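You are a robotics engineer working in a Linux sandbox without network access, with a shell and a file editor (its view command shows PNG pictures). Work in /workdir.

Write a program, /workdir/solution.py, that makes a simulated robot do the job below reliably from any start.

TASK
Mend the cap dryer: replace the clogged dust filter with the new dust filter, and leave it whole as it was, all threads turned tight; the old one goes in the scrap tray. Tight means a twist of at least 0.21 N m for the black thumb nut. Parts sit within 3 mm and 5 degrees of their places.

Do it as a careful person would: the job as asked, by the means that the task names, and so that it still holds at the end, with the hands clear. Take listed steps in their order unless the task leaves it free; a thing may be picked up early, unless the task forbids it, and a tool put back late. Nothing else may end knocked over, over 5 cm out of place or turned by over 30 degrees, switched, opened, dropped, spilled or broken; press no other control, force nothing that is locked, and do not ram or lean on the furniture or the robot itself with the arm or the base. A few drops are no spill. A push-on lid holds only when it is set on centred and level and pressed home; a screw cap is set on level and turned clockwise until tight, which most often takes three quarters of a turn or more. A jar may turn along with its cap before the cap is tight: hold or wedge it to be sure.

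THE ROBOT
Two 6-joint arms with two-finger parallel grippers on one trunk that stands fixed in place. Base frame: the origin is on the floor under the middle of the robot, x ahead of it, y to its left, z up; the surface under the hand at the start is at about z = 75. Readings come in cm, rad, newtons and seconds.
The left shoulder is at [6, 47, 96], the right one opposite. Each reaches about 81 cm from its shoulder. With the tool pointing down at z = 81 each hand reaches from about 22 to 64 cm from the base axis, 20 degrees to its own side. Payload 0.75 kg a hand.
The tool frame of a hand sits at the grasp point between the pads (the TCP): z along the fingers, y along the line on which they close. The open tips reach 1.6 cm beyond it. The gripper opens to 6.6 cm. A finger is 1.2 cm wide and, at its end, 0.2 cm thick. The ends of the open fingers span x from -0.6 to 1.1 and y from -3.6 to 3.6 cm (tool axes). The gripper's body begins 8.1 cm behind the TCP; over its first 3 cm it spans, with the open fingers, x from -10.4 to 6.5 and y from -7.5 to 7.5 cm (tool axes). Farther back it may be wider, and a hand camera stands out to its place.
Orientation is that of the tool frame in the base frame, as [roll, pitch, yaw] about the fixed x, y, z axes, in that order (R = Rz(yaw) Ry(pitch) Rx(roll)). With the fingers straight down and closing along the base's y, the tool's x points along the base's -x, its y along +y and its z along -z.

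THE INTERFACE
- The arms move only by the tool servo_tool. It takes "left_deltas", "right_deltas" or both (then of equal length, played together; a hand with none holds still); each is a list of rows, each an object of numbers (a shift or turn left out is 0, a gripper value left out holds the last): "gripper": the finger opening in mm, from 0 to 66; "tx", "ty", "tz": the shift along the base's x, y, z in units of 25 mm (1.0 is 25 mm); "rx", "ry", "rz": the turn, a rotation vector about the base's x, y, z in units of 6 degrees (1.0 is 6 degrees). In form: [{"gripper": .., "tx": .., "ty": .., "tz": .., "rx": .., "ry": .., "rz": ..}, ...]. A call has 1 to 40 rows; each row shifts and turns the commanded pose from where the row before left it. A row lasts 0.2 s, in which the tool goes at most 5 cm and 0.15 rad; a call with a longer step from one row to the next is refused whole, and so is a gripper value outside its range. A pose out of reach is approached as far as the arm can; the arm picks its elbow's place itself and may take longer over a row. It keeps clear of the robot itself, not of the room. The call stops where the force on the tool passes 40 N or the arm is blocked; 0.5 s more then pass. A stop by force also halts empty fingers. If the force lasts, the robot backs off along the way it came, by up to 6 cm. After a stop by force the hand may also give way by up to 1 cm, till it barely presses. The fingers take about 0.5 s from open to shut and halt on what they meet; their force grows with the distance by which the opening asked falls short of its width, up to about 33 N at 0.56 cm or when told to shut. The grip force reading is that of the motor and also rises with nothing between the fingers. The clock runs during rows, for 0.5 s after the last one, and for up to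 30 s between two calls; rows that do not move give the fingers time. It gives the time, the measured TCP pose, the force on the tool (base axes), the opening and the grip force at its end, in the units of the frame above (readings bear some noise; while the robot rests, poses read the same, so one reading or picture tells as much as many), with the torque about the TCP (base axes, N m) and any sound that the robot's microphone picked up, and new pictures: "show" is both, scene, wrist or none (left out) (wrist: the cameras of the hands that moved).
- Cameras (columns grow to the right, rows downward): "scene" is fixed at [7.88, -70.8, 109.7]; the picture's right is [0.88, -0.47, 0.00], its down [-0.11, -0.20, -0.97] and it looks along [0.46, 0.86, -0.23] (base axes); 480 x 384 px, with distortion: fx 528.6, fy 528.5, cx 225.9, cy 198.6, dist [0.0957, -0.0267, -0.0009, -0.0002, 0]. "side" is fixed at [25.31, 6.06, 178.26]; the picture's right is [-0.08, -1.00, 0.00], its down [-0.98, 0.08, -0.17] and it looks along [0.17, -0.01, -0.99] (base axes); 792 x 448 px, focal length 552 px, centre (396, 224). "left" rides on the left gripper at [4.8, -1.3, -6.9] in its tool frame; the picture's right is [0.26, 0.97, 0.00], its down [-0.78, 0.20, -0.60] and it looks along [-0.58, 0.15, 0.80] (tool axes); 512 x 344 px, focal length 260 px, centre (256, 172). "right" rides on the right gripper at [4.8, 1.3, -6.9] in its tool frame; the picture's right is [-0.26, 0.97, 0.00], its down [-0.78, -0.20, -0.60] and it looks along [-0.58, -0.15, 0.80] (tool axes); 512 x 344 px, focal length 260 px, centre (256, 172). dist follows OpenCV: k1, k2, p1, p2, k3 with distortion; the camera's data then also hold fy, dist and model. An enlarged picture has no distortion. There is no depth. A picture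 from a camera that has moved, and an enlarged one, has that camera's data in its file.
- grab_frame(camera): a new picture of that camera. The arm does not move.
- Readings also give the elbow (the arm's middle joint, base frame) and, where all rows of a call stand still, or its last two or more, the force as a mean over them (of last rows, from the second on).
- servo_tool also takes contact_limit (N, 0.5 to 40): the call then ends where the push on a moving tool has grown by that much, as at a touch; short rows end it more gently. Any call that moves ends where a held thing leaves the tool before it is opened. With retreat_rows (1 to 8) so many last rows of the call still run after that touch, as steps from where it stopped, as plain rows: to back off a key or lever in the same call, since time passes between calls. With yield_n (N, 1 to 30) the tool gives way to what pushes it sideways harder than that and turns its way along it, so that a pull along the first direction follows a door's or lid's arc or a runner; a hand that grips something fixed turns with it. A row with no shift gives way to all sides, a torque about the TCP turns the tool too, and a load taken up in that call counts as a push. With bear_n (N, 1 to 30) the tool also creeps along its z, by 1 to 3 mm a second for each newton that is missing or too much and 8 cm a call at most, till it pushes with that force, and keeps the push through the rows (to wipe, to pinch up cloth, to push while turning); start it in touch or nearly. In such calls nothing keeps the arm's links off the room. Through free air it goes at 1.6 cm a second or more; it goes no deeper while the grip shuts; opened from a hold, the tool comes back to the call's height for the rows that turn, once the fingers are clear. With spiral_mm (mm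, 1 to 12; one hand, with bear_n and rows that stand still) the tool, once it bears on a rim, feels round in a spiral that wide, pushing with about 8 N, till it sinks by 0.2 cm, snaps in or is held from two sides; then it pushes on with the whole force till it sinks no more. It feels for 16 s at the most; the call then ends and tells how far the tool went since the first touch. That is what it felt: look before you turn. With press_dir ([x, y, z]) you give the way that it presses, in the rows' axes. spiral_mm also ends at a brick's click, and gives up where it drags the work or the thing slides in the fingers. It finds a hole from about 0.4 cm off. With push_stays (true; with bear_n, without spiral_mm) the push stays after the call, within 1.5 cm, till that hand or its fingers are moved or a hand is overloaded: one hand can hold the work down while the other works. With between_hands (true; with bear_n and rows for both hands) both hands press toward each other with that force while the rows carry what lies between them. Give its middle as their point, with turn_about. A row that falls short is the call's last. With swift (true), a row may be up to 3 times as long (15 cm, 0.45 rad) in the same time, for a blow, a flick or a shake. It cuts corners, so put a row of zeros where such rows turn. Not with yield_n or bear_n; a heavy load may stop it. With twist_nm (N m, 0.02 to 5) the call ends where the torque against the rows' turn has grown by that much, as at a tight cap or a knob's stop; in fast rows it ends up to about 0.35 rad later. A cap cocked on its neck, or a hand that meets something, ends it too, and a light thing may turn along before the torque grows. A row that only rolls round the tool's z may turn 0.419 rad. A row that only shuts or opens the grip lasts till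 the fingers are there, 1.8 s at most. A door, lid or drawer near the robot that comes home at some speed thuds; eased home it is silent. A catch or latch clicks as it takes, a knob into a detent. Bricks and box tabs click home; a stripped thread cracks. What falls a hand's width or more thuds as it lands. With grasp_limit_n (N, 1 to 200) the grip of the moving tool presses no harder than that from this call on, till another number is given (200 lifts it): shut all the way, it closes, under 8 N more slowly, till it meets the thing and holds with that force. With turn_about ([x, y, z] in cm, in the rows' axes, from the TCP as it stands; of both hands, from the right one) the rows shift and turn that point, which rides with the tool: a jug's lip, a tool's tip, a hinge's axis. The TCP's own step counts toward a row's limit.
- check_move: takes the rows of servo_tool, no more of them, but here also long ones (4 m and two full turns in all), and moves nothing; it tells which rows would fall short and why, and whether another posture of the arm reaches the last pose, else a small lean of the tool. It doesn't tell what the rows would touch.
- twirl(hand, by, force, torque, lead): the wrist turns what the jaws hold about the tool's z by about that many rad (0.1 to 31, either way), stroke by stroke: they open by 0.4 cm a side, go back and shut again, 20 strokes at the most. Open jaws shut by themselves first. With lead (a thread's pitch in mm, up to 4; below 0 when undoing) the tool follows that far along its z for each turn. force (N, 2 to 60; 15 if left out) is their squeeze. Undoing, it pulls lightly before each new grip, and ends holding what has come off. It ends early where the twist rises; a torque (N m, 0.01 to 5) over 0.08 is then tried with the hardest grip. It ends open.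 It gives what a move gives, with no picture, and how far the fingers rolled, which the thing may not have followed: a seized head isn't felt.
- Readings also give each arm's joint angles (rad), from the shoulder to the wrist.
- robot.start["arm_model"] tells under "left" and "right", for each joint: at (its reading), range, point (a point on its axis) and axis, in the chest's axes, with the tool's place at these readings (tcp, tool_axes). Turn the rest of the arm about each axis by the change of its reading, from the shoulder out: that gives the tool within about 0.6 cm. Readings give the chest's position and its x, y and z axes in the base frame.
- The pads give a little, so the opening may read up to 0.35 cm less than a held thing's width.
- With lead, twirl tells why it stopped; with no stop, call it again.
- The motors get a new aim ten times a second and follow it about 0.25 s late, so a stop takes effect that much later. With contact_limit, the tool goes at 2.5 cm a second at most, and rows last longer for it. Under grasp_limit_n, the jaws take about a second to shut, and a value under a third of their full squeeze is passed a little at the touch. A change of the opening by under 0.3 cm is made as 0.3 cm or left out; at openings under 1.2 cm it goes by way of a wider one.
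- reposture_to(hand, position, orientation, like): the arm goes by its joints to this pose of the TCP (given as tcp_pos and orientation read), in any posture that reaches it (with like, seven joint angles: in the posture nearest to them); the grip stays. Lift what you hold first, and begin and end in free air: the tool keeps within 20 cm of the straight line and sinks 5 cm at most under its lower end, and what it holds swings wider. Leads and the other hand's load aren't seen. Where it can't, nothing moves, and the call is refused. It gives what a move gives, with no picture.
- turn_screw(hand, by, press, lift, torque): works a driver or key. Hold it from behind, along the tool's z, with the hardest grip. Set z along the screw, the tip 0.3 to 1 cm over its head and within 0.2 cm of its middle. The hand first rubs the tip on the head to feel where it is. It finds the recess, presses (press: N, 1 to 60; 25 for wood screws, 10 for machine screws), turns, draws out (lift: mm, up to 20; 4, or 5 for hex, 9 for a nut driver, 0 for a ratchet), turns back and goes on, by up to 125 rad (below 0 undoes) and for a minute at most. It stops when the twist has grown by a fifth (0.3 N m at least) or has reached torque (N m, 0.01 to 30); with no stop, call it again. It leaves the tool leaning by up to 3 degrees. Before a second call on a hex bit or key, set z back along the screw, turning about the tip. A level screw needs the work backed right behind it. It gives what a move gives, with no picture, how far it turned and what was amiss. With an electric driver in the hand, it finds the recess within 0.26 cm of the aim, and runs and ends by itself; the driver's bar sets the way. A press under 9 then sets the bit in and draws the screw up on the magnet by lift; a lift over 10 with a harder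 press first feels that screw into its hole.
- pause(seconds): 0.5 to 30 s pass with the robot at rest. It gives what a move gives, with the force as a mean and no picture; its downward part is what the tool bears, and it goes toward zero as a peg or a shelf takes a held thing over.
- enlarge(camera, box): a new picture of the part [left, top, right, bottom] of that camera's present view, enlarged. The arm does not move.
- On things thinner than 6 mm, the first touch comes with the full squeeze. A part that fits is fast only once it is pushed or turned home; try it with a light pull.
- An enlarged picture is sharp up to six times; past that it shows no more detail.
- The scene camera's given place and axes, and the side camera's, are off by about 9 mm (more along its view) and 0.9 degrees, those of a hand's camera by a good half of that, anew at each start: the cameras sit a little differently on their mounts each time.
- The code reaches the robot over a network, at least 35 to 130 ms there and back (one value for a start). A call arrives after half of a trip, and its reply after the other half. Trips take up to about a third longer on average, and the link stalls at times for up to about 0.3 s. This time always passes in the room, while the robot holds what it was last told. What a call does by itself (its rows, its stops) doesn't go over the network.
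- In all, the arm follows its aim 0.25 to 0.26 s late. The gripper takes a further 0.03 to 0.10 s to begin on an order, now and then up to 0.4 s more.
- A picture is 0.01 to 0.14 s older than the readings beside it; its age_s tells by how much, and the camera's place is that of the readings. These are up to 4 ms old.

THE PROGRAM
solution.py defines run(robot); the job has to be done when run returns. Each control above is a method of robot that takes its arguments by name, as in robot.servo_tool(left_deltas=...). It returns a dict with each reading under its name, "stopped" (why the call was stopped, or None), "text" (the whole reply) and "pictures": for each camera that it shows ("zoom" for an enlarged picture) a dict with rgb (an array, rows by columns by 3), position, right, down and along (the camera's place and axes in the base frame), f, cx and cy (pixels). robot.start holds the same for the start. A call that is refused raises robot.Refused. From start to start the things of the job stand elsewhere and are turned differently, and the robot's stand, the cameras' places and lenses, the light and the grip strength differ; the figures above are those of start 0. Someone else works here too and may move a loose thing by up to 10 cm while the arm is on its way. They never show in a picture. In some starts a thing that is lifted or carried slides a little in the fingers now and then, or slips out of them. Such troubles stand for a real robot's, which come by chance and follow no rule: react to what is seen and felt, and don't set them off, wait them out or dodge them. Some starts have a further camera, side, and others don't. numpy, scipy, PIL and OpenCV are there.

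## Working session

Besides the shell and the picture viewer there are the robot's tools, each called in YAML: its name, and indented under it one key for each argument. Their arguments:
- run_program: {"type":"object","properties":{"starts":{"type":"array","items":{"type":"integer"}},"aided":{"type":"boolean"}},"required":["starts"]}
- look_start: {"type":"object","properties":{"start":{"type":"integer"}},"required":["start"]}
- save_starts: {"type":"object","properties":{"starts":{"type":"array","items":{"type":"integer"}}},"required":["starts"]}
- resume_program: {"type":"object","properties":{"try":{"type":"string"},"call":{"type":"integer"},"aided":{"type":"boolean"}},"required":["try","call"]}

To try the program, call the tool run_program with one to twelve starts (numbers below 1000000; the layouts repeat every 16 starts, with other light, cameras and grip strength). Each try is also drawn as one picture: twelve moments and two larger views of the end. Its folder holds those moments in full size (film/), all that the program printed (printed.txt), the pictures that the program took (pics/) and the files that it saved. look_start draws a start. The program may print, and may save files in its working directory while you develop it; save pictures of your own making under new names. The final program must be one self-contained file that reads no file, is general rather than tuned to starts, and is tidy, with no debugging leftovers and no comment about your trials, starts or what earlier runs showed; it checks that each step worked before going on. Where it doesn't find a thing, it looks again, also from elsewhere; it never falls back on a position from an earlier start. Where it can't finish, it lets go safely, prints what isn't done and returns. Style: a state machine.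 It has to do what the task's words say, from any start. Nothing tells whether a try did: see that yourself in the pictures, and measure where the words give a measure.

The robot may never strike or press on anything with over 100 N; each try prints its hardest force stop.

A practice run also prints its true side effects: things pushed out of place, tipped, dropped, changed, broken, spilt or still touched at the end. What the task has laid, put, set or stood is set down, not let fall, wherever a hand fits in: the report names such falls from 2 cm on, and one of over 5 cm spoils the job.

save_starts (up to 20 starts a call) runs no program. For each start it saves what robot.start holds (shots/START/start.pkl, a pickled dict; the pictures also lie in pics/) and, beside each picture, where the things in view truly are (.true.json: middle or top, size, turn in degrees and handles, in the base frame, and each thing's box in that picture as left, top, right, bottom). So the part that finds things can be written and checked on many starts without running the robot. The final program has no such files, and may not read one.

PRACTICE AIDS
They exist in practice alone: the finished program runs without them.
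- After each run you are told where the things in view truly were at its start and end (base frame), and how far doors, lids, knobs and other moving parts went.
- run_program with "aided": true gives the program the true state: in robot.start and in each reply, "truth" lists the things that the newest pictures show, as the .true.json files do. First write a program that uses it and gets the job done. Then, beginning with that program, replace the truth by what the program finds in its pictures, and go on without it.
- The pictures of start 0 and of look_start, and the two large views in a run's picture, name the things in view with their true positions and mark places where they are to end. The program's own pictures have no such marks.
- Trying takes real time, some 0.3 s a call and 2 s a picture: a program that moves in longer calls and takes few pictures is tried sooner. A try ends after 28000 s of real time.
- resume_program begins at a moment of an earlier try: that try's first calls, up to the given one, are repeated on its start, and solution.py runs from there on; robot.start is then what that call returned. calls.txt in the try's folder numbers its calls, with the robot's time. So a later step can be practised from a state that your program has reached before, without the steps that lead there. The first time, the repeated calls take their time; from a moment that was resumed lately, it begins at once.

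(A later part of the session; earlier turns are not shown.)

```bash
cd /workdir && cat src/i_plan.py src/g_belief.py
```

```text
# ---------------------------------------------------------------- planning

LEANS = np.radians(np.arange(-35, 36, 5))
LEAN_COSTS = 4 * LEANS ** 2 + 15 * np.maximum(LEANS - 0.15, 0) ** 2   # the camera sees badly from low down
AIM_PIXEL = (256, 135)   # the middle of what the fingers leave free of a picture
STROKE_HEIGHT = 1.0      # of the pads above a nut's foot
NUT_GAPE = 3.8
CROWDED = 9.0            # the cost of having to make room
HEADROOM = 14.5          # above this over the board, no loose part can be in the way
SWEEP = 0.8              # of one stroke; it turns the eight-sided nut on by one side


def skin_of(part):
    return np.vstack([solid.skin() for solid in part.hull])


class Planner:
    """Chooses postures, grasps, places and routes by their cost; what can't be done costs infinitely much."""

    def __init__(self, bench, arms):
        self.bench, self.arms = bench, arms

    def arm_room(self, arm, q, **leaving_out):
        """The least distance of the gripper's body, wrist and forearm from anything, for each posture."""
        _, elbow, wrist, tool = arm.chain.frames(q)
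        limbs = np.concatenate([apply(wrist, np.outer((0, 3, 6), UP)),
                                apply(elbow, np.outer((0, 7, 14, 20, 25), UP))], axis=-2)
        return np.minimum(self.bench.room_at(apply(tool, arm.body), **leaving_out).min(axis=-1),
                          self.bench.room_at(limbs, **leaving_out).min(axis=-1) - 4.0)

    def pose_cost(self, arm, tools, opening, **leaving_out):
        """The cost of standing at each of the tool poses."""
        q = arm.chain.solve(tools)
        cost = arm.chain.strain(q)
        open_to = np.isfinite(cost)
        if open_to.any():
            body = self.arm_room(arm, q[open_to], **leaving_out)
            fingers = self.bench.room_at(apply(tools[open_to], finger_points(opening)), **leaving_out).min(axis=-1)
            cost[open_to] += np.where((body > 0.45) & (fingers > 0.12), 2 * np.maximum(1.5 - body, 0) ** 2, np.inf)
        return cost

    def place_cost(self, arm, part, poses, holds, site):
        """The cost of lifting the part from poses, or lowering it to them; holds are its poses in the tool frame."""
        tools = poses @ inv(holds)
        lift = self.bench.lift_from(part, poses.reshape(-1, 4, 4)[0], site)
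        return np.maximum(*(self.pose_cost(arm, shift(z=z) @ tools, part.gape, but=part, tray=site is not Site.TRAY)
                            for z in (0.0, lift)))

    def past_held(self, arm, part, tool, hold):
        """The camera with the tool at that pose, the dryer's model, and what hides it."""
        solids, others = self.bench.dryer_model(but=part)
        screens = [Placed(part.hull, tool @ hold)] + [other for other in others if other.solids is not part.solids]
        return arm.camera_at(tool, part.width), Placed(solids, self.bench.dryer), screens

    def blur(self, arm, part, tool, hold):
        """How badly a picture from this pose would show the dryer's place, and that of the held part."""
        camera, model, screens = self.past_held(arm, part, tool, hold)
        prior = spread_of(0.4, 0.4, 0.2, 0.01, 0.01, 0.04)
        dryer = camera.expected_spread(model, prior, screens)
        own = camera.expected_spread(Placed(part.solids, tool @ hold), prior)
        return tuple(math.sqrt(s[0, 0] + s[1, 1] + (0 if part.round and s is own else STUD_X ** 2 * s[5, 5]))
                     for s in (dryer, own))

    def with_sight(self, arm, part, cost, poses, holds):
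        """The costs with that of the view added, for the cheapest of the ways to hold the part over its seat."""
        poses, holds = (np.broadcast_to(T, cost.shape + (4, 4)).reshape(-1, 4, 4) for T in (poses, holds))
        total, lift = np.full(cost.size, np.inf), shift(z=part.clear - part.seat[2, 3])
        for k in np.argsort(cost, axis=None)[:120]:
            if cost.flat[k] < total.min() + (0 if part.round else 3):
                dryer, own = self.blur(arm, part, lift @ poses[k] @ inv(holds[k]), holds[k])
                total[k] = cost.flat[k] + min(4 * dryer, 1.0) + 10 * own
        return total.reshape(cost.shape)

    def grasps(self, arm, part, site):
        """The ways for the arm to take the part to the site, as (cost, hold), the cheapest first."""
        holds = inv(shift(z=part.grip) @ pointing_down(HEADINGS[:, None], LEANS) @ shift(*-PADS))
        here = self.bench.pose_of(part)
        fits = Placed(part.hull, np.eye(4)).distance(apply(inv(holds), arm.body)).min(axis=-1) > 0.5
        cost = np.where(fits, LEAN_COSTS, np.inf) + self.place_cost(arm, part, here, holds, part.site)
        if site is not Site.BOARD:
            there = self.place_cost(arm, part, self.goal(part, site), holds, site)
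            cost = cost + np.minimum(there, there.min(axis=0) + (np.min(part.yaw_cost) if site is Site.DRYER else 0))
        if not part.round:
            cost = self.with_sight(arm, part, cost, self.goal(part, Site.DRYER), holds)
        offered = (cost <= np.sort(cost, axis=None)[11]) | (cost == cost.min(axis=0))   # with the best of each lean
        offered &= np.isfinite(cost)
        return sorted(zip(cost[offered], holds[offered]), key=lambda grasp: grasp[0])

    def goal(self, part, site):
        return self.bench.dryer @ part.seat if site is Site.DRYER else self.bench.tray @ shift(z=TRAY_FLOOR)

    def places(self, part, site, taker):
        """The poses that the part may take at the site, with their costs."""
        if site is Site.BOARD:
            return self.free_spots(part, taker)
        turned = part.yaw_cost if site is Site.DRYER else 0.0
        return self.goal(part, site) @ spin("z", HEADINGS), np.where(HEADINGS == 0, 0.0, turned)

    def placing(self, arm, part, hold, site, poses, cost):
        """The cost and the pose of the best of these places for the held part."""
        poses = shift(z=max(0.0, 0.2 - apply(inv(hold), finger_points(part.gape))[:, 2].min())) @ poses
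        rough = cost + arm.chain.strain(arm.chain.solve(poses @ inv(hold)))
        likely = np.argsort(rough)[:400]
        poses, cost = poses[likely], cost[likely] + self.place_cost(arm, part, poses[likely], hold, site)
        if site is Site.DRYER:
            cost = self.with_sight(arm, part, cost, poses, hold)
        return cost.min(), poses[cost.argmin()]

    def reach_costs(self, arm, part, spots):
        """How awkward it is for the arm to take the part from each spot."""
        away, leans = arm.chain.shoulder - spots[:, :3, 3], LEANS[LEANS >= 0]
        tools = shift(z=part.grip + 3) @ spots[:, None] @ pointing_down(np.arctan2(away[:, 1:2], away[:, :1]), leans)
        return (arm.chain.strain(arm.chain.solve(tools @ shift(*-PADS))) + 4 * leans ** 2).min(axis=1)

    def spot_costs(self, part, spots, but):
        """For each spot and heading, how tight a place it is for the part."""
        bench, skin, middles = self.bench, skin_of(part), spots[:, :3, 3] + 0.4 * UP

        def room_at(points):
            return np.minimum.reduce([thing.distance(points) for thing in bench.obstacles(but)]
                                     + [bench.surroundings(points) + 0.5])

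        radius, cost = part.hull[0].radius, np.full((len(spots), len(HEADINGS)), np.inf)
        margin = bench.margin_at(middles) - 0.55 * radius
        free = (room_at(middles) > max(radius + 1.2, 4.0)) & (margin > 1.0)
        poses = spots[free, None] @ spin("z", HEADINGS[:1 if part.round else None])
        room = room_at(apply(poses, skin[skin[:, 2] == skin[:, 2].min()] * (1, 1, 0) + 0.4 * UP)).min(axis=-1)
        cost[free] = np.where(room > 1.2, 0.12 * np.maximum(4.0 - room, 0) ** 2, np.inf)
        extra = 0.1 * np.maximum(3.5 - margin, 0) ** 2 + 0.01 * np.linalg.norm(middles - bench.dryer[:3, 3], axis=-1)
        for T in bench.bad_spots:
            extra += np.maximum(part.bulk + 8 - np.linalg.norm(spots[:, :2, 3] - T[:2, 3], axis=-1), 0)
        if part is bench.hood:   # it would be in the gripper's way
            for T in (bench.dryer, bench.tray, bench.pose_of(bench.fresh)):
                extra += 0.03 * np.maximum(16 - np.linalg.norm(spots[:, :2, 3] - T[:2, 3], axis=-1), 0) ** 2
        return cost + extra[:, None]

    def crowding(self, part, spots):
        """For each spot of the part, the least cost found for then parking the parts that are still to come off."""
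        bench, waiting = self.bench, []
        for later in [bench.hood, bench.clogged, bench.guard, bench.charcoal, *bench.nuts]:
            if later is part or later.site is not Site.DRYER or bench.fresh.site is Site.DRYER:
                continue
            arms = self.takers(later, Site.DRYER)
            reach = np.min([self.reach_costs(arm, later, spots) for arm in arms[:1] or self.arms], axis=0)
            if later is bench.clogged:   # it needs a spot only if it has to change hands
                scrappers = self.takers(later, Site.TRAY)
                if not scrappers or set(arms) & set(scrappers):
                    continue
                reach += self.reach_costs(scrappers[0], later, spots)
            waiting.append((later.bulk, reach + self.spot_costs(later, spots, part).min(axis=1)))
        apart = np.linalg.norm(spots[:, None, :2, 3] - spots[:, :2, 3], axis=-1)
        best, dice = np.full(len(spots), np.inf), np.random.default_rng(0)
        for _ in range(24):
            room, total = apart - part.bulk, np.zeros(len(spots))
            for bulk, cost in waiting:
                usable = np.flatnonzero(np.isfinite(cost))
                if len(usable):
                    offers = np.where(room[:, usable] > bulk, cost[usable], CROWDED)
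                    pick = (offers + spots[usable, :2, 3] @ dice.normal(0, 0.06, 2)).argmin(axis=1)
                    total += offers[np.arange(len(spots)), pick]
                    room = np.minimum(room, apart[usable[pick]] - bulk)
                else:
                    total += CROWDED
            best = np.minimum(best, total)
        return best

    def free_spots(self, part, taker):
        """Poses on the board where the part may wait till the taker fetches it, with their costs."""
        x, y = grid(span(-15, 15, 1.5), span(-30, 30, 1.5)).T
        spots = shift(*apply(self.bench.board, np.c_[x, y, 0 * x]).T[:2], BOARD_TOP)
        crowding = self.crowding(part, spots)
        if part is self.bench.cage and not part.shifted:   # where it is in the way, the other arm can move it on
            handed_on = np.max([self.reach_costs(arm, part, spots) for arm in self.arms], axis=0)
            crowding = np.minimum(crowding, handed_on + CROWDED)
        cost = self.spot_costs(part, spots, part) + (self.reach_costs(taker, part, spots) + crowding)[:, None]
        return (spots[:, None] @ spin("z", HEADINGS)).reshape(-1, 4, 4), cost.ravel()

    def transfer(self, part, site, busy):
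        """The cost, arm, hold, site and taker of the part's next move; by way of the board if need be."""
        for target, taker in [(site, None)] + [(Site.BOARD, taker) for taker in self.takers(part, site)]:
            best = (np.inf,)
            for arm in sorted(self.arms, key=lambda arm: arm is not busy):
                grasps = self.grasps(arm, part, target)
                places = self.places(part, target, taker or arm) if grasps else None
                for cost, hold in grasps:
                    cost += 0.5 * (arm is not busy)
                    if cost + places[1].min() + 0.5 < best[0]:
                        cost += self.placing(arm, part, hold, target, *places)[0]
                        best = (cost, arm, hold) if cost < best[0] else best
            if np.isfinite(best[0]):
                return (*best, target, taker or best[1])
        return np.inf, None, None, None, None

    def takers(self, part, site):
        """The arms that could put the part at the site, the handiest first."""
        if site is Site.BOARD:
            return []
        holds = inv(shift(z=part.grip) @ pointing_down(HEADINGS[:, None], LEANS) @ shift(*-PADS))
        tools = shift(z=np.array([0.0, self.bench.lift_from(part, self.goal(part, site), site)]))[:, None, None]
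        tools = tools @ self.goal(part, site) @ inv(holds)
        costs = {arm: (arm.chain.strain(arm.chain.solve(tools)).max(axis=0) + LEAN_COSTS).min() for arm in self.arms}
        return sorted((arm for arm in self.arms if np.isfinite(costs[arm])), key=costs.get)

    def strokes(self, nut, busy):
        """The arm for turning the nut, and its tool's pose in the nut's frame at mid-stroke."""
        rolls, leans = around(64), np.radians([0, 4, 8, 11, 14, 17, 20, 23])
        half = round(SWEEP / 2 / rolls[1])
        axes = shift(z=STROKE_HEIGHT) @ pointing_down(around(16)[:, None], leans)
        tools = axes[:, :, None] @ spin("z", rolls) @ shift(-0.6 * PADS[0], 0.0, -PADS[2])
        down, best = shift(z=-nut.rise) @ self.bench.pose_of(nut) @ tools, (np.inf,)
        for arm in self.arms:
            cost = self.pose_cost(arm, down, NUT_GAPE, but=nut)
            cost = np.maximum(cost, arm.chain.strain(arm.chain.solve(shift(z=1.0) @ down)))
            cost += 30 * tools[..., 2, 1] ** 2 + 25 * leans[:, None] ** 2 + 0.5 * (arm is not busy)
            above = np.maximum(*(self.pose_cost(arm, shift(z=z) @ down[:, :, ::2], NUT_GAPE, but=nut)
                                 for z in (1.5, 3.0))).repeat(2, axis=-1)
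            total = np.max([np.roll(cost, k, axis=-1) for k in range(-half, half + 1)], axis=0) + 0.3 * above
            if total.min() < best[0]:
                best = (total.min(), arm, tools.reshape(-1, 4, 4)[total.argmin()])
        if not np.isfinite(best[0]):
            raise Trouble("no arm can turn the %s" % nut.name)
        return best[1:]

    def peek(self, arm, part, hold, seat, used):
        """A pose near the seat from which the dryer shows well beside the held part, away from the poses used."""
        over = shift(z=part.clear - part.seat[2, 3]) @ seat @ inv(hold)
        moves = [(0.0, 0.0, 0.0)] + [(r * math.cos(a), r * math.sin(a), z) for a in around(8)
                                     for r, z in ((3.5, 1.0), (7.0, 1.0), (11.0, 1.0))]
        tools = shift(*np.transpose(moves)) @ over
        cost = self.pose_cost(arm, tools, part.width) + 0.04 * np.linalg.norm(moves, axis=1)
        points = np.vstack([finger_points(part.width), apply(hold, skin_of(part))])
        for share in span(0.2, 1.0, 0.1):   # the hand goes straight on to the seat
            way = shift(*share * np.transpose(moves[1:])) @ over
            room = np.minimum(self.bench.room_at(apply(way, points)).min(axis=-1),
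                              self.arm_room(arm, arm.chain.solve(way)) + 0.9)
            cost[1:][room < 0.9 + 0.5 * share] = np.inf
        for k in np.flatnonzero(np.isfinite(cost)):
            camera, model, screens = self.past_held(arm, part, tools[k], hold)
            cost[k] += 10 * self.blur(arm, part, tools[k], hold)[0]
            cost[k] += 0.1 * max(GOOD_VIEW - len(camera.outline(model, screens)), 0)
            cost[k] += sum(max(9.0 - norm((tools[k] - T)[:2, 3]), 0) for T in used)
        return tools[cost.argmin()]

    def viewpoint(self, arm, point, height, used=()):
        """A pose from which the camera looks down on the point from that height, unlike the poses used so far."""
        tools = pointing_down(HEADINGS[:, None], LEANS).reshape(-1, 4, 4)
        rays = tools[:, :3, :3] @ arm.camera_at(np.eye(4), WIDE_OPEN).rays(AIM_PIXEL)
        eyes = point + rays * (height / np.minimum(rays[:, 2:], -0.2))
        tools[:, :3, 3] = eyes - tools[:, :3, :3] @ arm.mount[:3, 3]
        cost = self.pose_cost(arm, tools, WIDE_OPEN) + 8 * (1 + unit(rays)[:, 2])
        cost += 0.15 * np.abs(arm.chain.solve(tools) - arm.posture)[:, 5]
        cost[self.bench.room_at(apply(tools, PADS)) < 4.0] = np.inf
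        for T in used:
            cost += 2 * np.exp(-wrap(yaw_of(tools) - yaw_of(T)) ** 2)
        if not np.isfinite(cost.min()):
            raise Trouble("the %s hand can't get a view" % arm.name)
        return tools[cost.argmin()]

    def raised(self, arm, T, z):
        """Poses within reach with the pads at that height: one that leans further than T, one drawn inwards."""
        chain, T = arm.chain, shift(z=z - apply(T, PADS)[2]) @ T
        inward = unit((chain.shoulder - T[:3, 3]) * (1, 1, 0))
        steps, turn = np.arange(25)[:, None], np.cross(UP, inward)
        leaning = np.array([nudged(T, np.r_[0, 0, 0, 0.03 * k * turn]) for k in steps])
        drawn = shift(*(0.7 * steps * inward).T) @ T
        return [poses[(chain.strain(chain.solve(poses)) + 0.1 * steps[:, 0]).argmin()] for poses in (leaning, drawn)]

    def above(self, arm, T, rise, opening):
        """The tool so far above T, or as near to that as the arm can stand."""
        tools = np.array([shift(z=rise) @ T] + self.raised(arm, T, apply(T, PADS)[2] + rise))
        return tools[(self.pose_cost(arm, tools, opening) + (0.0, 0.7, 1.5)).argmin()]

    def route(self, arm, goal, opening, part=None, hold=None):
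        """Tool poses that lead to the goal well clear of everything; longer ways go over the loose parts' heads."""
        points = finger_points(opening)
        if part:
            points = np.vstack([points, apply(hold, skin_of(part))])
        start = arm.T
        low, high = sorted(apply(T, PADS)[2] for T in (start, goal))
        ways = [[goal]]
        for z in [low, high] + list(np.arange(high + 2, max(high + 5, BOARD_TOP + 36), 2.0)):
            for A, B in zip(self.raised(arm, start, max(z, apply(start, PADS)[2])),
                            self.raised(arm, goal, max(z, apply(goal, PADS)[2]))):
                ways.append([T for T, end in ((A, start), (B, goal)) if norm(twist_between(T, end)) > 0.3] + [goal])
        best = (np.inf,)
        for way in ways:
            q = arm.chain.solve(np.array([start] + way))
            tools = np.concatenate([arm.chain.path(a, b, 1.0) for a, b in zip(q, q[1:])])
            q = arm.chain.solve(tools)
            room = np.minimum(self.arm_room(arm, q), self.bench.room_at(apply(tools, points)).min(axis=-1))
            strain = np.minimum(arm.chain.strain(q), 30)
            steps = np.diff(apply(tools, PADS), axis=0)
            is_low = apply(tools[1:], points)[..., 2].min(axis=-1) < BOARD_TOP + HEADROOM
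            length = np.linalg.norm(steps, axis=1).sum() + 4 * np.linalg.norm(steps[is_low, :2], axis=1).sum()
            cost = 0.04 * length + 0.2 * len(way) + 0.3 * (np.maximum(2.5 - room, 0) ** 2).sum() + 0.02 * strain.sum()
            if room.min() > min(0.5, room[0] - 0.2, room[-1] - 0.2) and cost < best[0]:
                best = (cost, way)
        if not np.isfinite(best[0]):
            raise Trouble("the %s hand finds no clear way" % arm.name)
        return best[1]
# ---------------------------------------------------------------- the dryer's place and the arms' offsets

DRIFT = np.array([0.003, 0.004, 0.006, 0.007, 0.007, 0.012])   # of the joint offsets, over a long move
GOOD_VIEW = 45   # edge samples of the dryer; a view with fewer is trusted less


class Belief:
    """A Kalman filter over both arms' joint offsets and the dryer's x, y, z and yaw."""

    def __init__(self, arms):
        self.arms, self.dryer = arms, None
        self.P = spread_of(*[0.02, 0.025, 0.04, 0.04, 0.04, 0.04] * 2, 3.0, 3.0, 0.2, 0.2)
        for arm in arms:   # the offsets turn the hand by degrees, but move its tips by millimetres only
            tool = shift(38, 10 * arm.side, 95) @ pointing_down(math.pi, 0.0)
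            block, J = self.block(arm), arm.chain.jacobian(arm.chain.solve(tool))[:3]
            self.P[block, block] = inv(inv(self.P[block, block]) + J.T @ J / 0.4 ** 2)

    def block(self, arm):
        k = 6 * self.arms.index(arm)
        return slice(k, k + 6)

    def loosen(self, distance, turn):
        self.P[12:, 12:] += spread_of(distance, distance, 0, turn)

    def dragged(self, x, way):
        """The dryer's point at x has been drawn that way; its other end has trailed after it."""
        along = self.dryer[:3, 0]
        self.dryer = shift(*way) @ self.dryer @ shift(x) @ spin("z", np.cross(along, way)[2] / (2 * x)) @ shift(-x)
        self.loosen(0.3, 0.03)

    def slopes(self, arm, point):
        """How a thing at point seems to shift and turn as the arm's offsets change."""
        block = self.block(arm)
        self.P[block, block] += spread_of(*DRIFT * min(norm(arm.travel), 1.0))
        arm.travel = np.zeros(6)
        carry = np.eye(6)
        carry[:3, 3:] = -skew(point - arm.T[:3, 3])
        H = np.zeros((6, 16))
        H[:, block] = -carry @ arm.jacobian
        return H

    def spread_at(self, arm, point):
        """How far off a thing at point may seem to this arm."""
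        H = self.slopes(arm, point)
        return H @ self.P @ H.T

    def prediction(self, arm):
        H = self.slopes(arm, self.dryer[:3, 3])
        H[[0, 1, 2, 5], [12, 13, 14, 15]] = 1
        return H, H @ self.P @ H.T + spread_of(0.02, 0.02, 0.02, 0.001, 0.001, 0.001)

    def sight(self, arm, view, solids, others=(), radius=0.0, turns=(0.0,)):
        """Look for the dryer up to radius from where it is expected, and take in what the view shows."""
        S = self.prediction(arm)[1]
        fit = locate(view, solids, self.dryer, S, others)[0]
        if radius:
            loose = S + spread_of(0.5, 0.5, 0.05, 0.005, 0.005, 0.04)
            other = locate(view, solids, self.dryer, loose, others, radius, turns)[0]
            if other.holds(0.45, 40) and other.merit > 1.15 * fit.merit + 3:
                fit, jump = other, twist_between(self.dryer, other.T)
                if jump @ np.linalg.solve(S, jump) > 16:
                    self.loosen(norm(jump[:2]), jump[5])
        return self.take_in(arm, view, solids, others, fit.T)

    def take_in(self, arm, view, solids, others, start):
        """Fit the dryer from start and update the belief. Gives how many edge samples agreed, or 0 if too few did."""
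        H, S = self.prediction(arm)
        trust = np.clip(len(view.outline(Placed(solids, start), others)) / GOOD_VIEW, 0.3, 1.0) ** 2
        fit = fit_edges(view, solids, start, self.dryer, trust * S, others, (3, 2))
        if not fit.holds(0.42, 14) or fit.merit < 6:
            return 0
        change = self.P @ H.T @ np.linalg.solve(S, twist_between(self.dryer, fit.T))
        gain = trust * fit.information @ inv(trust * S @ fit.information + np.eye(6))
        self.P -= self.P @ H.T @ gain @ H @ self.P
        self.P = (self.P + self.P.T) / 2
        for each in self.arms:
            each.offsets = each.offsets + change[self.block(each)]
        self.dryer = nudged(self.dryer, np.r_[change[12:15], 0, 0, change[15]])
        arm.place_view(view)
        return fit.count
```

```bash
cd /workdir && cat src/c_vision.py; cat dev/harness.py; cat dev/off.py; cat tools/lg.sh; ls runs | tail -30
```

```text
# ---------------------------------------------------------------- pictures, and fitting solids to their edges


class Camera:
    """A camera at the pose T (right, down, along), with the solids that screen its view."""

    def __init__(self, picture, T, screens=()):
        self.f, self.centre = float(picture["f"]), np.array([picture["cx"], picture["cy"]], float)
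        self.size = np.array(picture["rgb"].shape[1::-1], float)
        self.T, self.screens = T, list(screens)

    @property
    def eye(self):
        return self.T[:3, 3]

    def project(self, points):
        local = (np.asarray(points, float) - self.eye) @ self.T[:3, :3]
        depth = np.maximum(local[..., 2:], 0.05)
        return self.f * local[..., :2] / depth + self.centre, depth[..., 0]

    def rays(self, pixels):
        pixels = np.asarray(pixels, float)
        local = np.concatenate([(pixels - self.centre) / self.f, np.ones(pixels.shape[:-1] + (1,))], axis=-1)
        return local @ self.T[:3, :3].T

    def on_level(self, pixels, z):
        rays = self.rays(pixels)
        return self.eye + rays * ((z - self.eye[2]) / np.minimum(rays[..., 2:], -1e-3))

    def inside(self, pixels):
        return ((pixels > 3) & (pixels < self.size - 3)).all(axis=-1)

    def shows(self, points, others=()):
        pixels, depth = self.project(points)
        return self.inside(pixels) & (depth > 2) & ~hidden(list(others) + self.screens, self.eye, points, 0.1)

    def silhouette(self, thing, spacing=5.0):
        """Samples of the edges that the thing turns to the camera, about so many pixels apart."""
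        rows = thing.outline(self.eye, spacing * max(norm(self.eye - thing.T[:3, 3]), 8.0) / self.f)
        return rows[~thing.hides(self.eye, rows[:, :3], -0.04)]

    def outline(self, thing, others=()):
        rows = self.silhouette(thing)
        return rows[self.shows(rows[:, :3], others)]

    def normals(self, rows):
        """Pixels of edge samples, and the edges' outward normals in the picture."""
        pixels = self.project(rows[:, :3])[0]
        along = unit(self.project(rows[:, :3] + 0.01 * rows[:, 3:6])[0] - pixels)
        across = np.c_[-along[:, 1], along[:, 0]]
        outward = self.project(rows[:, :3] + 0.01 * rows[:, 6:9])[0] - pixels
        return pixels, across * np.where((outward * across).sum(axis=1) < 0, -1, 1)[:, None]

    def slopes(self, points, normals, pivot):
        """How the points' pixels move along their normals as the points shift and turn about the pivot."""
        pixels, depth = self.project(points)
        local = np.c_[self.f * normals, -((pixels - self.centre) * normals).sum(axis=1)] / depth[:, None]
        g = local @ self.T[:3, :3].T
        return np.c_[g, np.cross(points - pivot, g)]

    def expected_spread(self, thing, spread, others=()):
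        """The covariance of the thing's twist that a picture from here would leave."""
        rows = self.outline(thing, others)
        J = self.slopes(rows[:, :3], self.normals(rows)[1], thing.T[:3, 3])
        return inv(inv(spread) + 0.1 * J.T @ J)


class View(Camera):
    """A camera with its picture: as lightness and two colour tones, and as a field of edges at twice their angle."""

    def __init__(self, picture, T, screens=()):
        super().__init__(picture, T, screens)
        self.rgb, self.taken_at = picture["rgb"], None
        r, g, b = cv2.split(np.sqrt(self.rgb.astype(np.float32) + 4))
        light = (r + g + b) / 3
        self.tones = cv2.merge([cv2.GaussianBlur(light, (0, 0), 0.7),
                                cv2.GaussianBlur(10 * (r - b) / light, (0, 0), 1.2),
                                cv2.GaussianBlur(6 * (r + b - 2 * g) / light, (0, 0), 1.2)])
        smooth = cv2.GaussianBlur(self.tones, (0, 0), 1.0)
        gx, gy = cv2.Sobel(smooth, -1, 1, 0) / 4, cv2.Sobel(smooth, -1, 0, 1) / 4
        xx, xy, yy = (gx * gx).sum(-1), (gx * gy).sum(-1), (gy * gy).sum(-1)
        self.field = np.dstack([xx - yy, 2 * xy]) / (xx + yy + 0.3 ** 2)[..., None]

    def sample(self, pixels, image=None):
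        return cv2.remap(self.tones if image is None else image, (pixels - 0.5).astype(np.float32), None,
                         cv2.INTER_LINEAR, borderMode=cv2.BORDER_REPLICATE)

    def nearest_edges(self, pixels, normals, reach, brighter_outside=False):
        """For each sample the offset of the likeliest edge within reach, and that edge's clarity (0 to 1)."""
        offsets = np.arange(-math.ceil(reach) - 1.5, math.ceil(reach) + 1.6, 0.5)
        line = pixels[:, None] + offsets[None, :, None] * normals[:, None]
        along = np.c_[-normals[:, 1], normals[:, 0]][:, None]
        left, middle, right = (self.sample(line + k * along) for k in (-1.5, 0, 1.5))
        tones = (left + middle + right) / 3
        offsets, change = offsets[3:-3], tones[:, 4:] - tones[:, :-4]
        strength = np.maximum(change[..., 0], 0) if brighter_outside else np.linalg.norm(change, axis=-1)
        before, here, after = strength[:, :-2], strength[:, 1:-1], strength[:, 2:]
        slant = 0.6 * np.linalg.norm(right - left, axis=-1)[:, 3:-3]
        clarity = np.maximum(here ** 2 - slant ** 2, 0) / (here ** 2 + slant ** 2 + 0.45 ** 2)
        merit = np.where((here >= before) & (here > after), clarity, 0) * np.exp(-(offsets / reach) ** 2)
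        k, best = np.arange(len(pixels)), merit.argmax(axis=1)
        a, b, c = before[k, best], here[k, best], after[k, best]
        found = offsets[best] + 0.25 * np.clip((a - c) / np.minimum(a - 2 * b + c, -1e-6), -2, 2)
        return found, np.where((merit[k, best] > 0) & (b > 0.2), clarity[k, best], 0.0)

    def agreement(self, points, normals):
        """How well each set of points lies on edges that have these normals."""
        pixels, (nx, ny) = self.project(points)[0], normals.T
        edges = self.sample(pixels, self.field)
        along = np.maximum(edges[..., 0] * (nx * nx - ny * ny) + edges[..., 1] * 2 * nx * ny, 0)
        return ((along - 0.2) * self.inside(pixels)).sum(axis=-1)


class Fit:
    """A fitted pose, with the share and number of edge samples that agree, and what they tell of its twist."""

    def __init__(self, T, share=0.0, count=0, information=np.zeros((6, 6))):
        self.T, self.share, self.count, self.information = T, share, count, information

    @property
    def merit(self):
        return self.count * (self.share - 0.25)

    def holds(self, share=0.45, count=20):
        return self.share >= share and self.count >= count


def fit_step(measures, reach, offset, weight, T):
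    """One robust least-squares step from T, given (slopes, misses, clarity) for each view."""
    J, miss, clarity = (np.concatenate(column) for column in zip(*measures))
    step = STILL
    for scale in (0.6, 0.4, 0.3, 0.25):
        w = clarity / (1 + ((miss - J @ step) / (scale * reach + 0.1)) ** 2) ** 2
        information = J.T @ (J * w[:, None])
        step = np.linalg.solve(information + weight, J.T @ (w * miss) + weight @ offset)
    agree = (np.abs(miss - J @ step) < 1.0) & (clarity > 0.2)
    return Fit(nudged(T, step), float(agree.mean()), int(agree.sum()), information)


def fit_edges(view, solids, start, prior, spread, others=(), reaches=(6, 4, 3, 2, 2)):
    """Fit the solids' pose to the view's edges; spread is the covariance of its twist about prior."""
    fit = Fit(start)
    for reach in reaches:
        rows = view.outline(Placed(solids, fit.T), others)
        if not len(rows):
            return Fit(fit.T)
        pixels, normals = view.normals(rows)
        measure = (view.slopes(rows[:, :3], normals, fit.T[:3, 3]), *view.nearest_edges(pixels, normals, reach))
        fit = fit_step([measure], reach, twist_between(fit.T, prior), inv(spread), fit.T)
    return fit


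def sketch(view, solids, T, others):
    """Unhidden edge samples of the solids, in the picture or not, and their normals."""
    rows = view.silhouette(Placed(solids, T), 7.0)
    rows = rows[~hidden(list(others) + view.screens, view.eye, rows[:, :3], 0.0)]
    return rows[:, :3], view.normals(rows)[1]


def scan(view, solids, guess, radius, turns=(0.0,), others=(), keep=4):
    """The poses, up to radius beside guess and turned by any of turns, whose outlines lie best on edges."""
    step = 2.5 * norm(view.eye - guess[:3, 3]) / view.f
    axis = step * np.arange(-int(radius / step), int(radius / step) + 1)
    moves = grid(axis, axis, [0.0])
    tiles = np.round(moves / 8) * 8
    score = np.zeros((len(turns), len(moves)))
    for tile in np.unique(tiles, axis=0):
        members = (tiles == tile).all(axis=1)
        for k, turn in enumerate(turns):
            points, normals = sketch(view, solids, shift(*tile) @ guess @ spin("z", turn), others)
            if len(points):
                score[k, members] = view.agreement(points + (moves[members] - tile)[:, None], normals)
    best = score.max(axis=0)
    plane = best.reshape(len(axis), -1)
    peaks = np.flatnonzero(plane >= cv2.dilate(plane, np.ones((5, 5), np.uint8)))
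    return [shift(*moves[k]) @ guess @ spin("z", turns[score[:, k].argmax()])
            for k in peaks[np.argsort(-best[peaks])[:keep]]]


def likely_poses(view, solids, guess, spread, others=(), keep=3):
    """Of many poses drawn from the spread about guess, those whose outlines lie best on edges."""
    points, normals = sketch(view, solids, guess, others)
    if not len(points):
        return []
    draws = np.random.default_rng(0).standard_normal((4000, 6)) @ np.linalg.cholesky(spread).T

    def scores(twists):
        moved = points + twists[:, None, :3] + np.cross(twists[:, None, 3:], points - guess[:3, 3])
        return view.agreement(moved, normals)

    twists = 1.3 * draws
    for scale in (0.4, 0.15):
        twists = (twists[np.argsort(-scores(twists))[:8], None] + scale * draws[:1600].reshape(8, -1, 6)).reshape(-1, 6)
    merit = scores(twists).reshape(8, -1)
    best = twists.reshape(8, -1, 6)[np.arange(8), merit.argmax(axis=1)]
    return [nudged(guess, twist) for twist in best[np.argsort(-merit.max(axis=1))[:keep]]]


def locate(view, solids, guess, spread, others=(), radius=0.0, turns=(0.0,)):
    """Fits of the solids within the spread about guess, and from a scan round it, the best first."""
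    fits = [fit_edges(view, solids, start, guess, spread, others)
            for start in [guess] + likely_poses(view, solids, guess, spread, others)]
    if radius:
        fits += [fit_edges(view, solids, start, start, spread, others)
                 for start in scan(view, solids, guess, radius, turns, others)]
    return sorted(fits, key=lambda fit: -fit.merit)


def find_patch(views, has_colour, half, guess, radius, turns, others=()):
    """The level rectangle of that half size, near guess, that best covers what has the colour.

    Gives its pose, and how well what is seen of it has the colour (-1 to 1).
    """
    step, reach = 0.4, radius + norm(half) + 3
    axis = np.arange(-round(reach / step), round(reach / step) + 1) * step
    points = apply(guess, grid(axis, axis, [0.0]))
    votes, seen = np.zeros((2, len(points)))
    for view in views:
        shown = view.shows(points, others)
        pixels = view.project(points[shown])[0].astype(int)
        votes[shown] += np.where(has_colour(*view.tones[pixels[:, 1], pixels[:, 0], 1:].T), 1.0, -1.0)
        seen += shown
    chart = np.c_[votes / np.maximum(seen, 1), seen > 0].reshape(len(axis), len(axis), 2)
    inner, outer = (tuple(2 * round(h / step) + 1 for h in half[::-1] + rim) for rim in (0.0, 2.0))
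    away, best = np.hypot(axis[:, None], axis), (-np.inf,)
    for turn in turns:
        back = cv2.getRotationMatrix2D((len(axis) // 2,) * 2, -math.degrees(turn), 1.0)
        turned = cv2.warpAffine(chart, back, chart.shape[:2])
        within, wider = (cv2.boxFilter(turned, -1, size, normalize=False) for size in (inner, outer))
        spilt = (wider - within).sum(axis=-1) / 2
        score = np.where(away < radius, within[..., 0] - spilt - 3 * away, -np.inf)
        i, j = np.unravel_index(score.argmax(), score.shape)
        if score[i, j] > best[0]:
            cover = within[i, j, 0] / max(within[i, j, 1], 0.2 * np.prod(inner))
            best = (score[i, j], guess @ spin("z", turn) @ shift(axis[i], axis[j]), cover)
    return best[1:]
# ======================= development harness =======================
import sys, pickle, time, io, os, traceback
np.set_printoptions(precision=2, suppress=True, linewidth=200)
RESUME = None; STOP = None; PATCH = None; HOOK = None
_G = globals()
class _P(pickle.Pickler):
    def persistent_id(s, o):
        if isinstance(o, _Rec): return 'robot'
        if isinstance(o, enum.Enum): return ('enum', type(o).__name__, o.name)
        if isinstance(o, type) and _G.get(o.__name__) is o: return ('class', o.__name__)
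class _U(pickle.Unpickler):
    def persistent_load(s, k): return s.robot if k == 'robot' else _G[k[1]][k[2]] if k[0] == 'enum' else _G[k[1]]
def dump(o, path):
    with open(path, 'wb') as f: _P(f).dump(o)
def load(path, robot=None):
    u = _U(open(path, 'rb')); u.robot = robot; return u.load()
class _Rec:
    def __init__(s, robot):
        s.r, s.start, s.Refused, s.n, s.t, s.truth, s.calls = robot, robot.start, robot.Refused, 0, 0.0, {}, open('rows.txt', 'w', buffering=1); s.take(robot.start)
    def take(s, r):
        seen = {}
        for t in r.get('truth', []): seen.setdefault(t['name'], []).append(t)
        s.truth.update(seen); s.t = r.get('t', s.t); s.last = r
    def __getattr__(s, name):
        def f(**kw):
            r = getattr(s.r, name)(**kw); s.n += 1; s.take(r)
            for side in ('left', 'right'):
                if side + '_deltas' in kw:
                    rows = kw[side + '_deltas']; tot = np.sum([[x[k] for k in ('tx', 'ty', 'tz', 'rx', 'ry', 'rz')] for x in rows], axis=0) * ([2.5] * 3 + [6] * 3)
                    print(s.n, '%.1f' % s.t, side[0], len(rows), tot, rows[-1].get('gripper', ''), {k: v for k, v in kw.items() if 'deltas' not in k} or '', '|', r[side + '_tcp_pos'], 'F', r[side + '_contact_force'], 'M', r[side + '_moment'], 'w', r[side + '_gripper_width'], 'q', r[side + '_joint angles'], r['stopped'] or '', file=s.calls)
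            extra = [l for l in r['text'].split('\n') if 'sound' in l.lower()]
            if r['stopped'] or extra: print('    ! call', s.n, r['stopped'], extra)
            if 'bear_n' in kw: print('    bear', kw['bear_n'], kw.get('spiral_mm'), r['text'].split('\n')[0][:260])
            return r
        return f
def fmt(e): return '%s %s' % (np.round(e[:3], 2), np.round(np.degrees(e[3:]), 1))
def bright(rgb, g=1.4): return np.ascontiguousarray(np.clip(255 * (rgb[..., ::-1] / 255.) ** (1 / g), 0, 255).astype(np.uint8))
def overlay(view, things, text=''):
    s = 1.5; im = cv2.resize(bright(view.rgb, 1.5), None, fx=s, fy=s, interpolation=cv2.INTER_CUBIC)
    for k, t in enumerate(things):
        rows = view.outline(t, things[:k] + things[k + 1:])
        for q in view.project(rows[::2, :3])[0]: cv2.circle(im, tuple(np.int32((q * s - .5) * 16)), 14, [(0, 255, 0), (0, 0, 255), (255, 0, 255), (0, 255, 255)][k % 4], -1, cv2.LINE_AA, 4)
    cv2.putText(im, text, (5, 505), 0, .7, (0, 255, 255), 2); return im
def scene_things(job):
    b = job.bench; things = []
    if b.dryer is not None: things.append(Placed([BASE], b.dryer))
    if job.steps and job.part.site is Site.HAND: things.append(Placed(job.part.solids, job.arm.T @ job.hold))
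    if b.dryer is not None: things += [Placed(p.solids, b.pose_of(p)) for p in b.standing()]
    if b.tray is not None: things.append(Placed(TRAY, b.tray))
    return things
def _instrument(job, rec):
    pend = []
    def flush():
        while pend:
            n, v, tag = pend.pop()
            cv2.imwrite('o%04d.jpg' % n, overlay(v, scene_things(job), '%d %s' % (n, tag)), [1, 85])
    look, play = Arm.look, Arm.play
    def look2(a):
        v = look(a); pend.append((rec.n, v, job.state.name)); dump((v, job), 'v%04d.pkl' % rec.n) if KEEP_VIEWS else None; return v
    def play2(a, *args, **kw): flush(); return play(a, *args, **kw)
    Arm.look, Arm.play = look2, play2
    loc, take, last = locate, Belief.take_in, {}
    fe = fit_edges
    def fe2(*a, **k): last['fit'] = f = fe(*a, **k); return f
    def loc2(views, solids, guess, *a, **k):
        t = time.process_time(); fits = loc(views, solids, guess, *a, **k); f = fits[0]
        if 'try_tilts' not in (sys._getframe(2).f_code.co_name,) and sys._getframe(1).f_code.co_name != 'sight' and not (QUIET and f.share > 0.6):
            print('    %d %s %.2f/%d' % (rec.n, sys._getframe(1).f_code.co_name, f.share, f.count), fmt(twist_between(guess, f.T)), 'at', f.T[:3, 3], 'tilt %.1f' % np.degrees(tilt_of(f.T)), '%.1fs' % (time.process_time() - t))
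        return fits
    def take2(b, arm, *a):
        D, T = b.dryer, arm.T; ok = take(b, arm, *a); f = last['fit']
        if not (QUIET and f.share > 0.6): print('    %d sight %s %.2f/%d' % (rec.n, 'ok' if ok else 'FAILED', f.share, f.count), 'tool rel', fmt(twist_between(inv(D) @ T, inv(b.dryer) @ arm.T)), 'dryer', b.dryer[:3, 3], '%.1f' % np.degrees(yaw_of(b.dryer)), 'off', np.degrees(arm.offsets).round(1))
        return ok
    _G['fit_edges'], _G['locate'], Belief.take_in = fe2, loc2, take2
    fm = fit_mount
    def fm2(shots, nominal):
        f = fm(shots, nominal); print('    mount %.2f' % f.share, fmt(twist_between(nominal, f.T))); return f
    _G['fit_mount'] = fm2
    pd = Arm.press_down
    def pd2(a, *args, **kw):
        T, t = a.T, rec.t; pd(a, *args, **kw); H = a.T @ job.hold
        print('    pressed', fmt(twist_between(T, a.T)), 'part in dryer', (inv(job.bench.dryer) @ H)[:3, 3], 'F', a.force, '%.1fs' % (rec.t - t))
    Arm.press_down = pd2
    sr = Arm.steer
    def sr2(a, T, point, *args):
        m = lambda: twist_between(a.T @ shift(*point), T @ shift(*point)); m0, n0 = m(), rec.n; sr(a, T, point, *args); print('    steer', fmt(m0), '->', fmt(m()), rec.n - n0)
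    Arm.steer = sr2
    wr = Job.wrench
    def wr2(j, *a):
        r = wr(j, *a); print('    wrench', a, np.array(r)); return r
    Job.wrench = wr2
    wi = Job.wind
    def wi2(j, *a, **k):
        r = wi(j, *a, **k); nut = j.part; mid = j.stroke_pose(); ax = np.array([unit(mid[:3, 0] * (1, 1, 0)), unit(mid[:3, 1] * (1, 1, 0)), UP])
        tr = min(rec.truth.get('black thumb nut', [dict(centre=[0, 0, 0], yaw=0)]), key=lambda x: norm(np.array(x['centre']) - j.bench.pose_of(nut)[:3, 3]))
        print('    wind', np.array(a), k or '', 'out %.2f rise %.2f' % (nut.turns_out, nut.rise), 'nut-axis', last.get('found'), last.get('set'), 'droop %.2f' % j.droop, 't %.0f' % rec.t, *((tr['centre'], tr['yaw']) if rec.truth else ()), '' if r else 'STOPPED'); return r
    Job.wind = wi2
    dh = Job.dryer_hangs
    def dh2(j):
        QUIET.append(1); l = _G['locate']; fits = []
        def l3(*a, **k): r = loc(*a, **k); fits.append(r[0]); return r
        _G['locate'] = l3
        try: r = dh(j)
        finally: QUIET.pop(); _G['locate'] = l
        D, nut = j.bench.dryer, j.part
        print('    %d hangs' % rec.n, r, 'rise %.2f' % (j.arm.T @ j.hold - D @ nut.seat)[2, 3], ['%.2f/%d d=%.2f' % (f.share, f.count, ((f.T - D) @ nut.seat)[2, 3]) for f in fits], 'Fz', j.arm.force[2]); return r
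    Job.dryer_hangs = dh2
    def rel(j):
        mid = j.stroke_pose(); ax = np.array([unit(mid[:3, 0] * (1, 1, 0)), unit(mid[:3, 1] * (1, 1, 0)), UP])
        return ax @ (j.bench.pose_of(j.part)[:3, 3] + STROKE_HEIGHT * UP - apply(j.arm.T, (0, 0, PADS[2])))
    sn, cn = Job.see_nut, Job.centre_on_nut
    def sn2(j):
        QUIET.append(1)
        try: sn(j)
        except Trouble: print('    see_nut failed', last['fit'].share); raise
        finally: QUIET.pop()
        last['found'] = rel(j)
    def cn2(j, *a):
        r = cn(j, *a); last['set'] = rel(j); return r
    Job.see_nut, Job.centre_on_nut = sn2, cn2
    st = Planner.strokes
    def st2(p, *a):
        r = st(p, *a); print('    strokes', r[0].name, 'lean %.0f' % np.degrees(np.arccos(-r[1][2, 2]))); return r
    Planner.strokes = st2
    ho = Job.hood_offset
    def ho2(j, v):
        r = ho(j, v); print('    hood offset', j.bench.dryer[:2, :2] @ r, '%.2f/%d' % (last['fit'].share, last['fit'].count)); return r
    Job.hood_offset = ho2
    def wrapped(state):
        f = getattr(Job, state.name.lower())
        def g(j):
            if sys._getframe(1).f_code.co_name != 'run': return f(j)
            flush(); dump(j, 's%04d.pkl' % rec.n) if not os.path.exists('s%04d.pkl' % rec.n) else None
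            info = ''
            if state is State.APPROACH: info = '%s -> %s lean %.0f' % (j.arm.name, j.site.name, np.degrees(np.arccos(-j.hold[2, 2])))
            if state is State.RECOVER or state is State.GIVE_UP: info = '!!!!!! ' + j.last_trouble
            if state is State.CHOOSE and j.steps:
                nm = j.part.name.replace('new ', '').replace('first', 'black').replace('second', 'black')
                info = [(t['centre'], t['yaw'], t['tilt']) for k in (nm, 'dryer base') for t in rec.truth.get(k, [])] or ''
            print('%d t=%.0f real=%.0f %s %s' % (rec.n, rec.t, time.time() - rec.t0, state.name, j.part.name if j.steps else ''), info)
            if HOOK: HOOK(j, rec)
            if STOP and STOP(j): return State.END
            return f(j)
        setattr(Job, state.name.lower(), g)
    for state in State:
        if state is not State.END: wrapped(state)
    return flush
KEEP_VIEWS = True; QUIET = []
def run(robot):
    out = sys.stdout; sys.stdout = open('log.txt', 'w', buffering=1); rec = _Rec(robot); rec.t0 = time.time()
    try:
        if RESUME:
            job = load(RESUME, rec); rec.n = int(RESUME[-8:-4])
            for a in job.arms: a.take_readings(robot.start) if a.name + '_tcp_pos' in robot.start else None
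        else: job = Job(rec)
        flush = _instrument(job, rec)
        if PATCH: PATCH(job, rec)
        job.run(); flush()
    except Exception: traceback.print_exc(file=sys.stdout)
    sys.stdout = out
    lines = open('log.txt').read().split('\n')
    print('\n'.join([l[:200] for l in lines if '!!!' in l or 'wrench' in l][:30] + [l[:300] for l in lines[-3:]]))
import sys,glob,json
sys.path[:0]=['/workdir/tools']
import build
exec(compile(build.source()+'\n'+open('/workdir/dev/harness.py').read(),'all','exec'))
from mont import mont
def truth(n):
    seen={}
    for f in glob.glob(f'/workdir/shots/{n%16}/pics/*.true.json'):
        for t in json.load(open(f))['things']: seen[t['name']]=t
    def P(name,dy=0): return upright(*seen[name]['centre'][:2],BOARD_TOP,np.radians(seen[name]['yaw']+dy))
    return dict(dryer=P('dryer base'),board=P('cap dryer board',90),tray=P('scrap tray'),fresh=P('dust filter'))
def views(run): return [(int(f[-8:-4]),)+load(f) for f in sorted(glob.glob(f'/workdir/runs/{run}/v*.pkl'))]
def fresh_view(v):
    w=View(dict(rgb=v.rgb,f=v.f,cx=v.centre[0],cy=v.centre[1]),v.T,v.screens); return w
def diag(v,solids,T,others=(),s=1.5):
    im=cv2.resize(bright(v.rgb,1.5),None,fx=s,fy=s,interpolation=cv2.INTER_CUBIC)
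    rows=v.outline(Placed(solids,T),others); px,nm=v.normals(rows); off,cl=v.nearest_edges(px,nm,2)
    for q,o,c in zip(px,off,cl):
        col=(0,255,0) if abs(o)<1 and c>.2 else (0,0,255) if c>.2 else (255,0,0)
        cv2.circle(im,tuple(np.int32((q*s-.5)*16)),22,col,-1,cv2.LINE_AA,4)
    return im
def sheet(ims,cols=2):
    ims=ims+[0*ims[0]]*(-len(ims)%cols)
    cv2.imwrite('/workdir/v/m.png',np.vstack([np.hstack(ims[k:k+cols]) for k in range(0,len(ims),cols)]))
#!/bin/bash
# usage: lg.sh RUN [n0 [n1]] ; compact log
awk -v a=${2:-0} -v b=${3:-99999} '{ if ($0 ~ /^[0-9]+ t=/) n=$1+0; if (n>=a && n<=b) print }' /workdir/runs/$1/log.txt | cut -c1-${W:-175} | sed 's/ off \[.*//' | grep -v "${X:-^    [0-9]* sight ok\|^    bear 3}"
048_start172
048_start173
048_start174
048_start177
048_start178
048_start179
049_start192
049_start193
049_start194
049_start195
049_start196
049_start198
049_start200
049_start201
049_start202
049_start203
049_start204
049_start207
050_start197
050_start199
050_start205
050_start206
050_start208
050_start209
050_start210
050_start211
050_start214
050_start217
050_start218
050_start219
```

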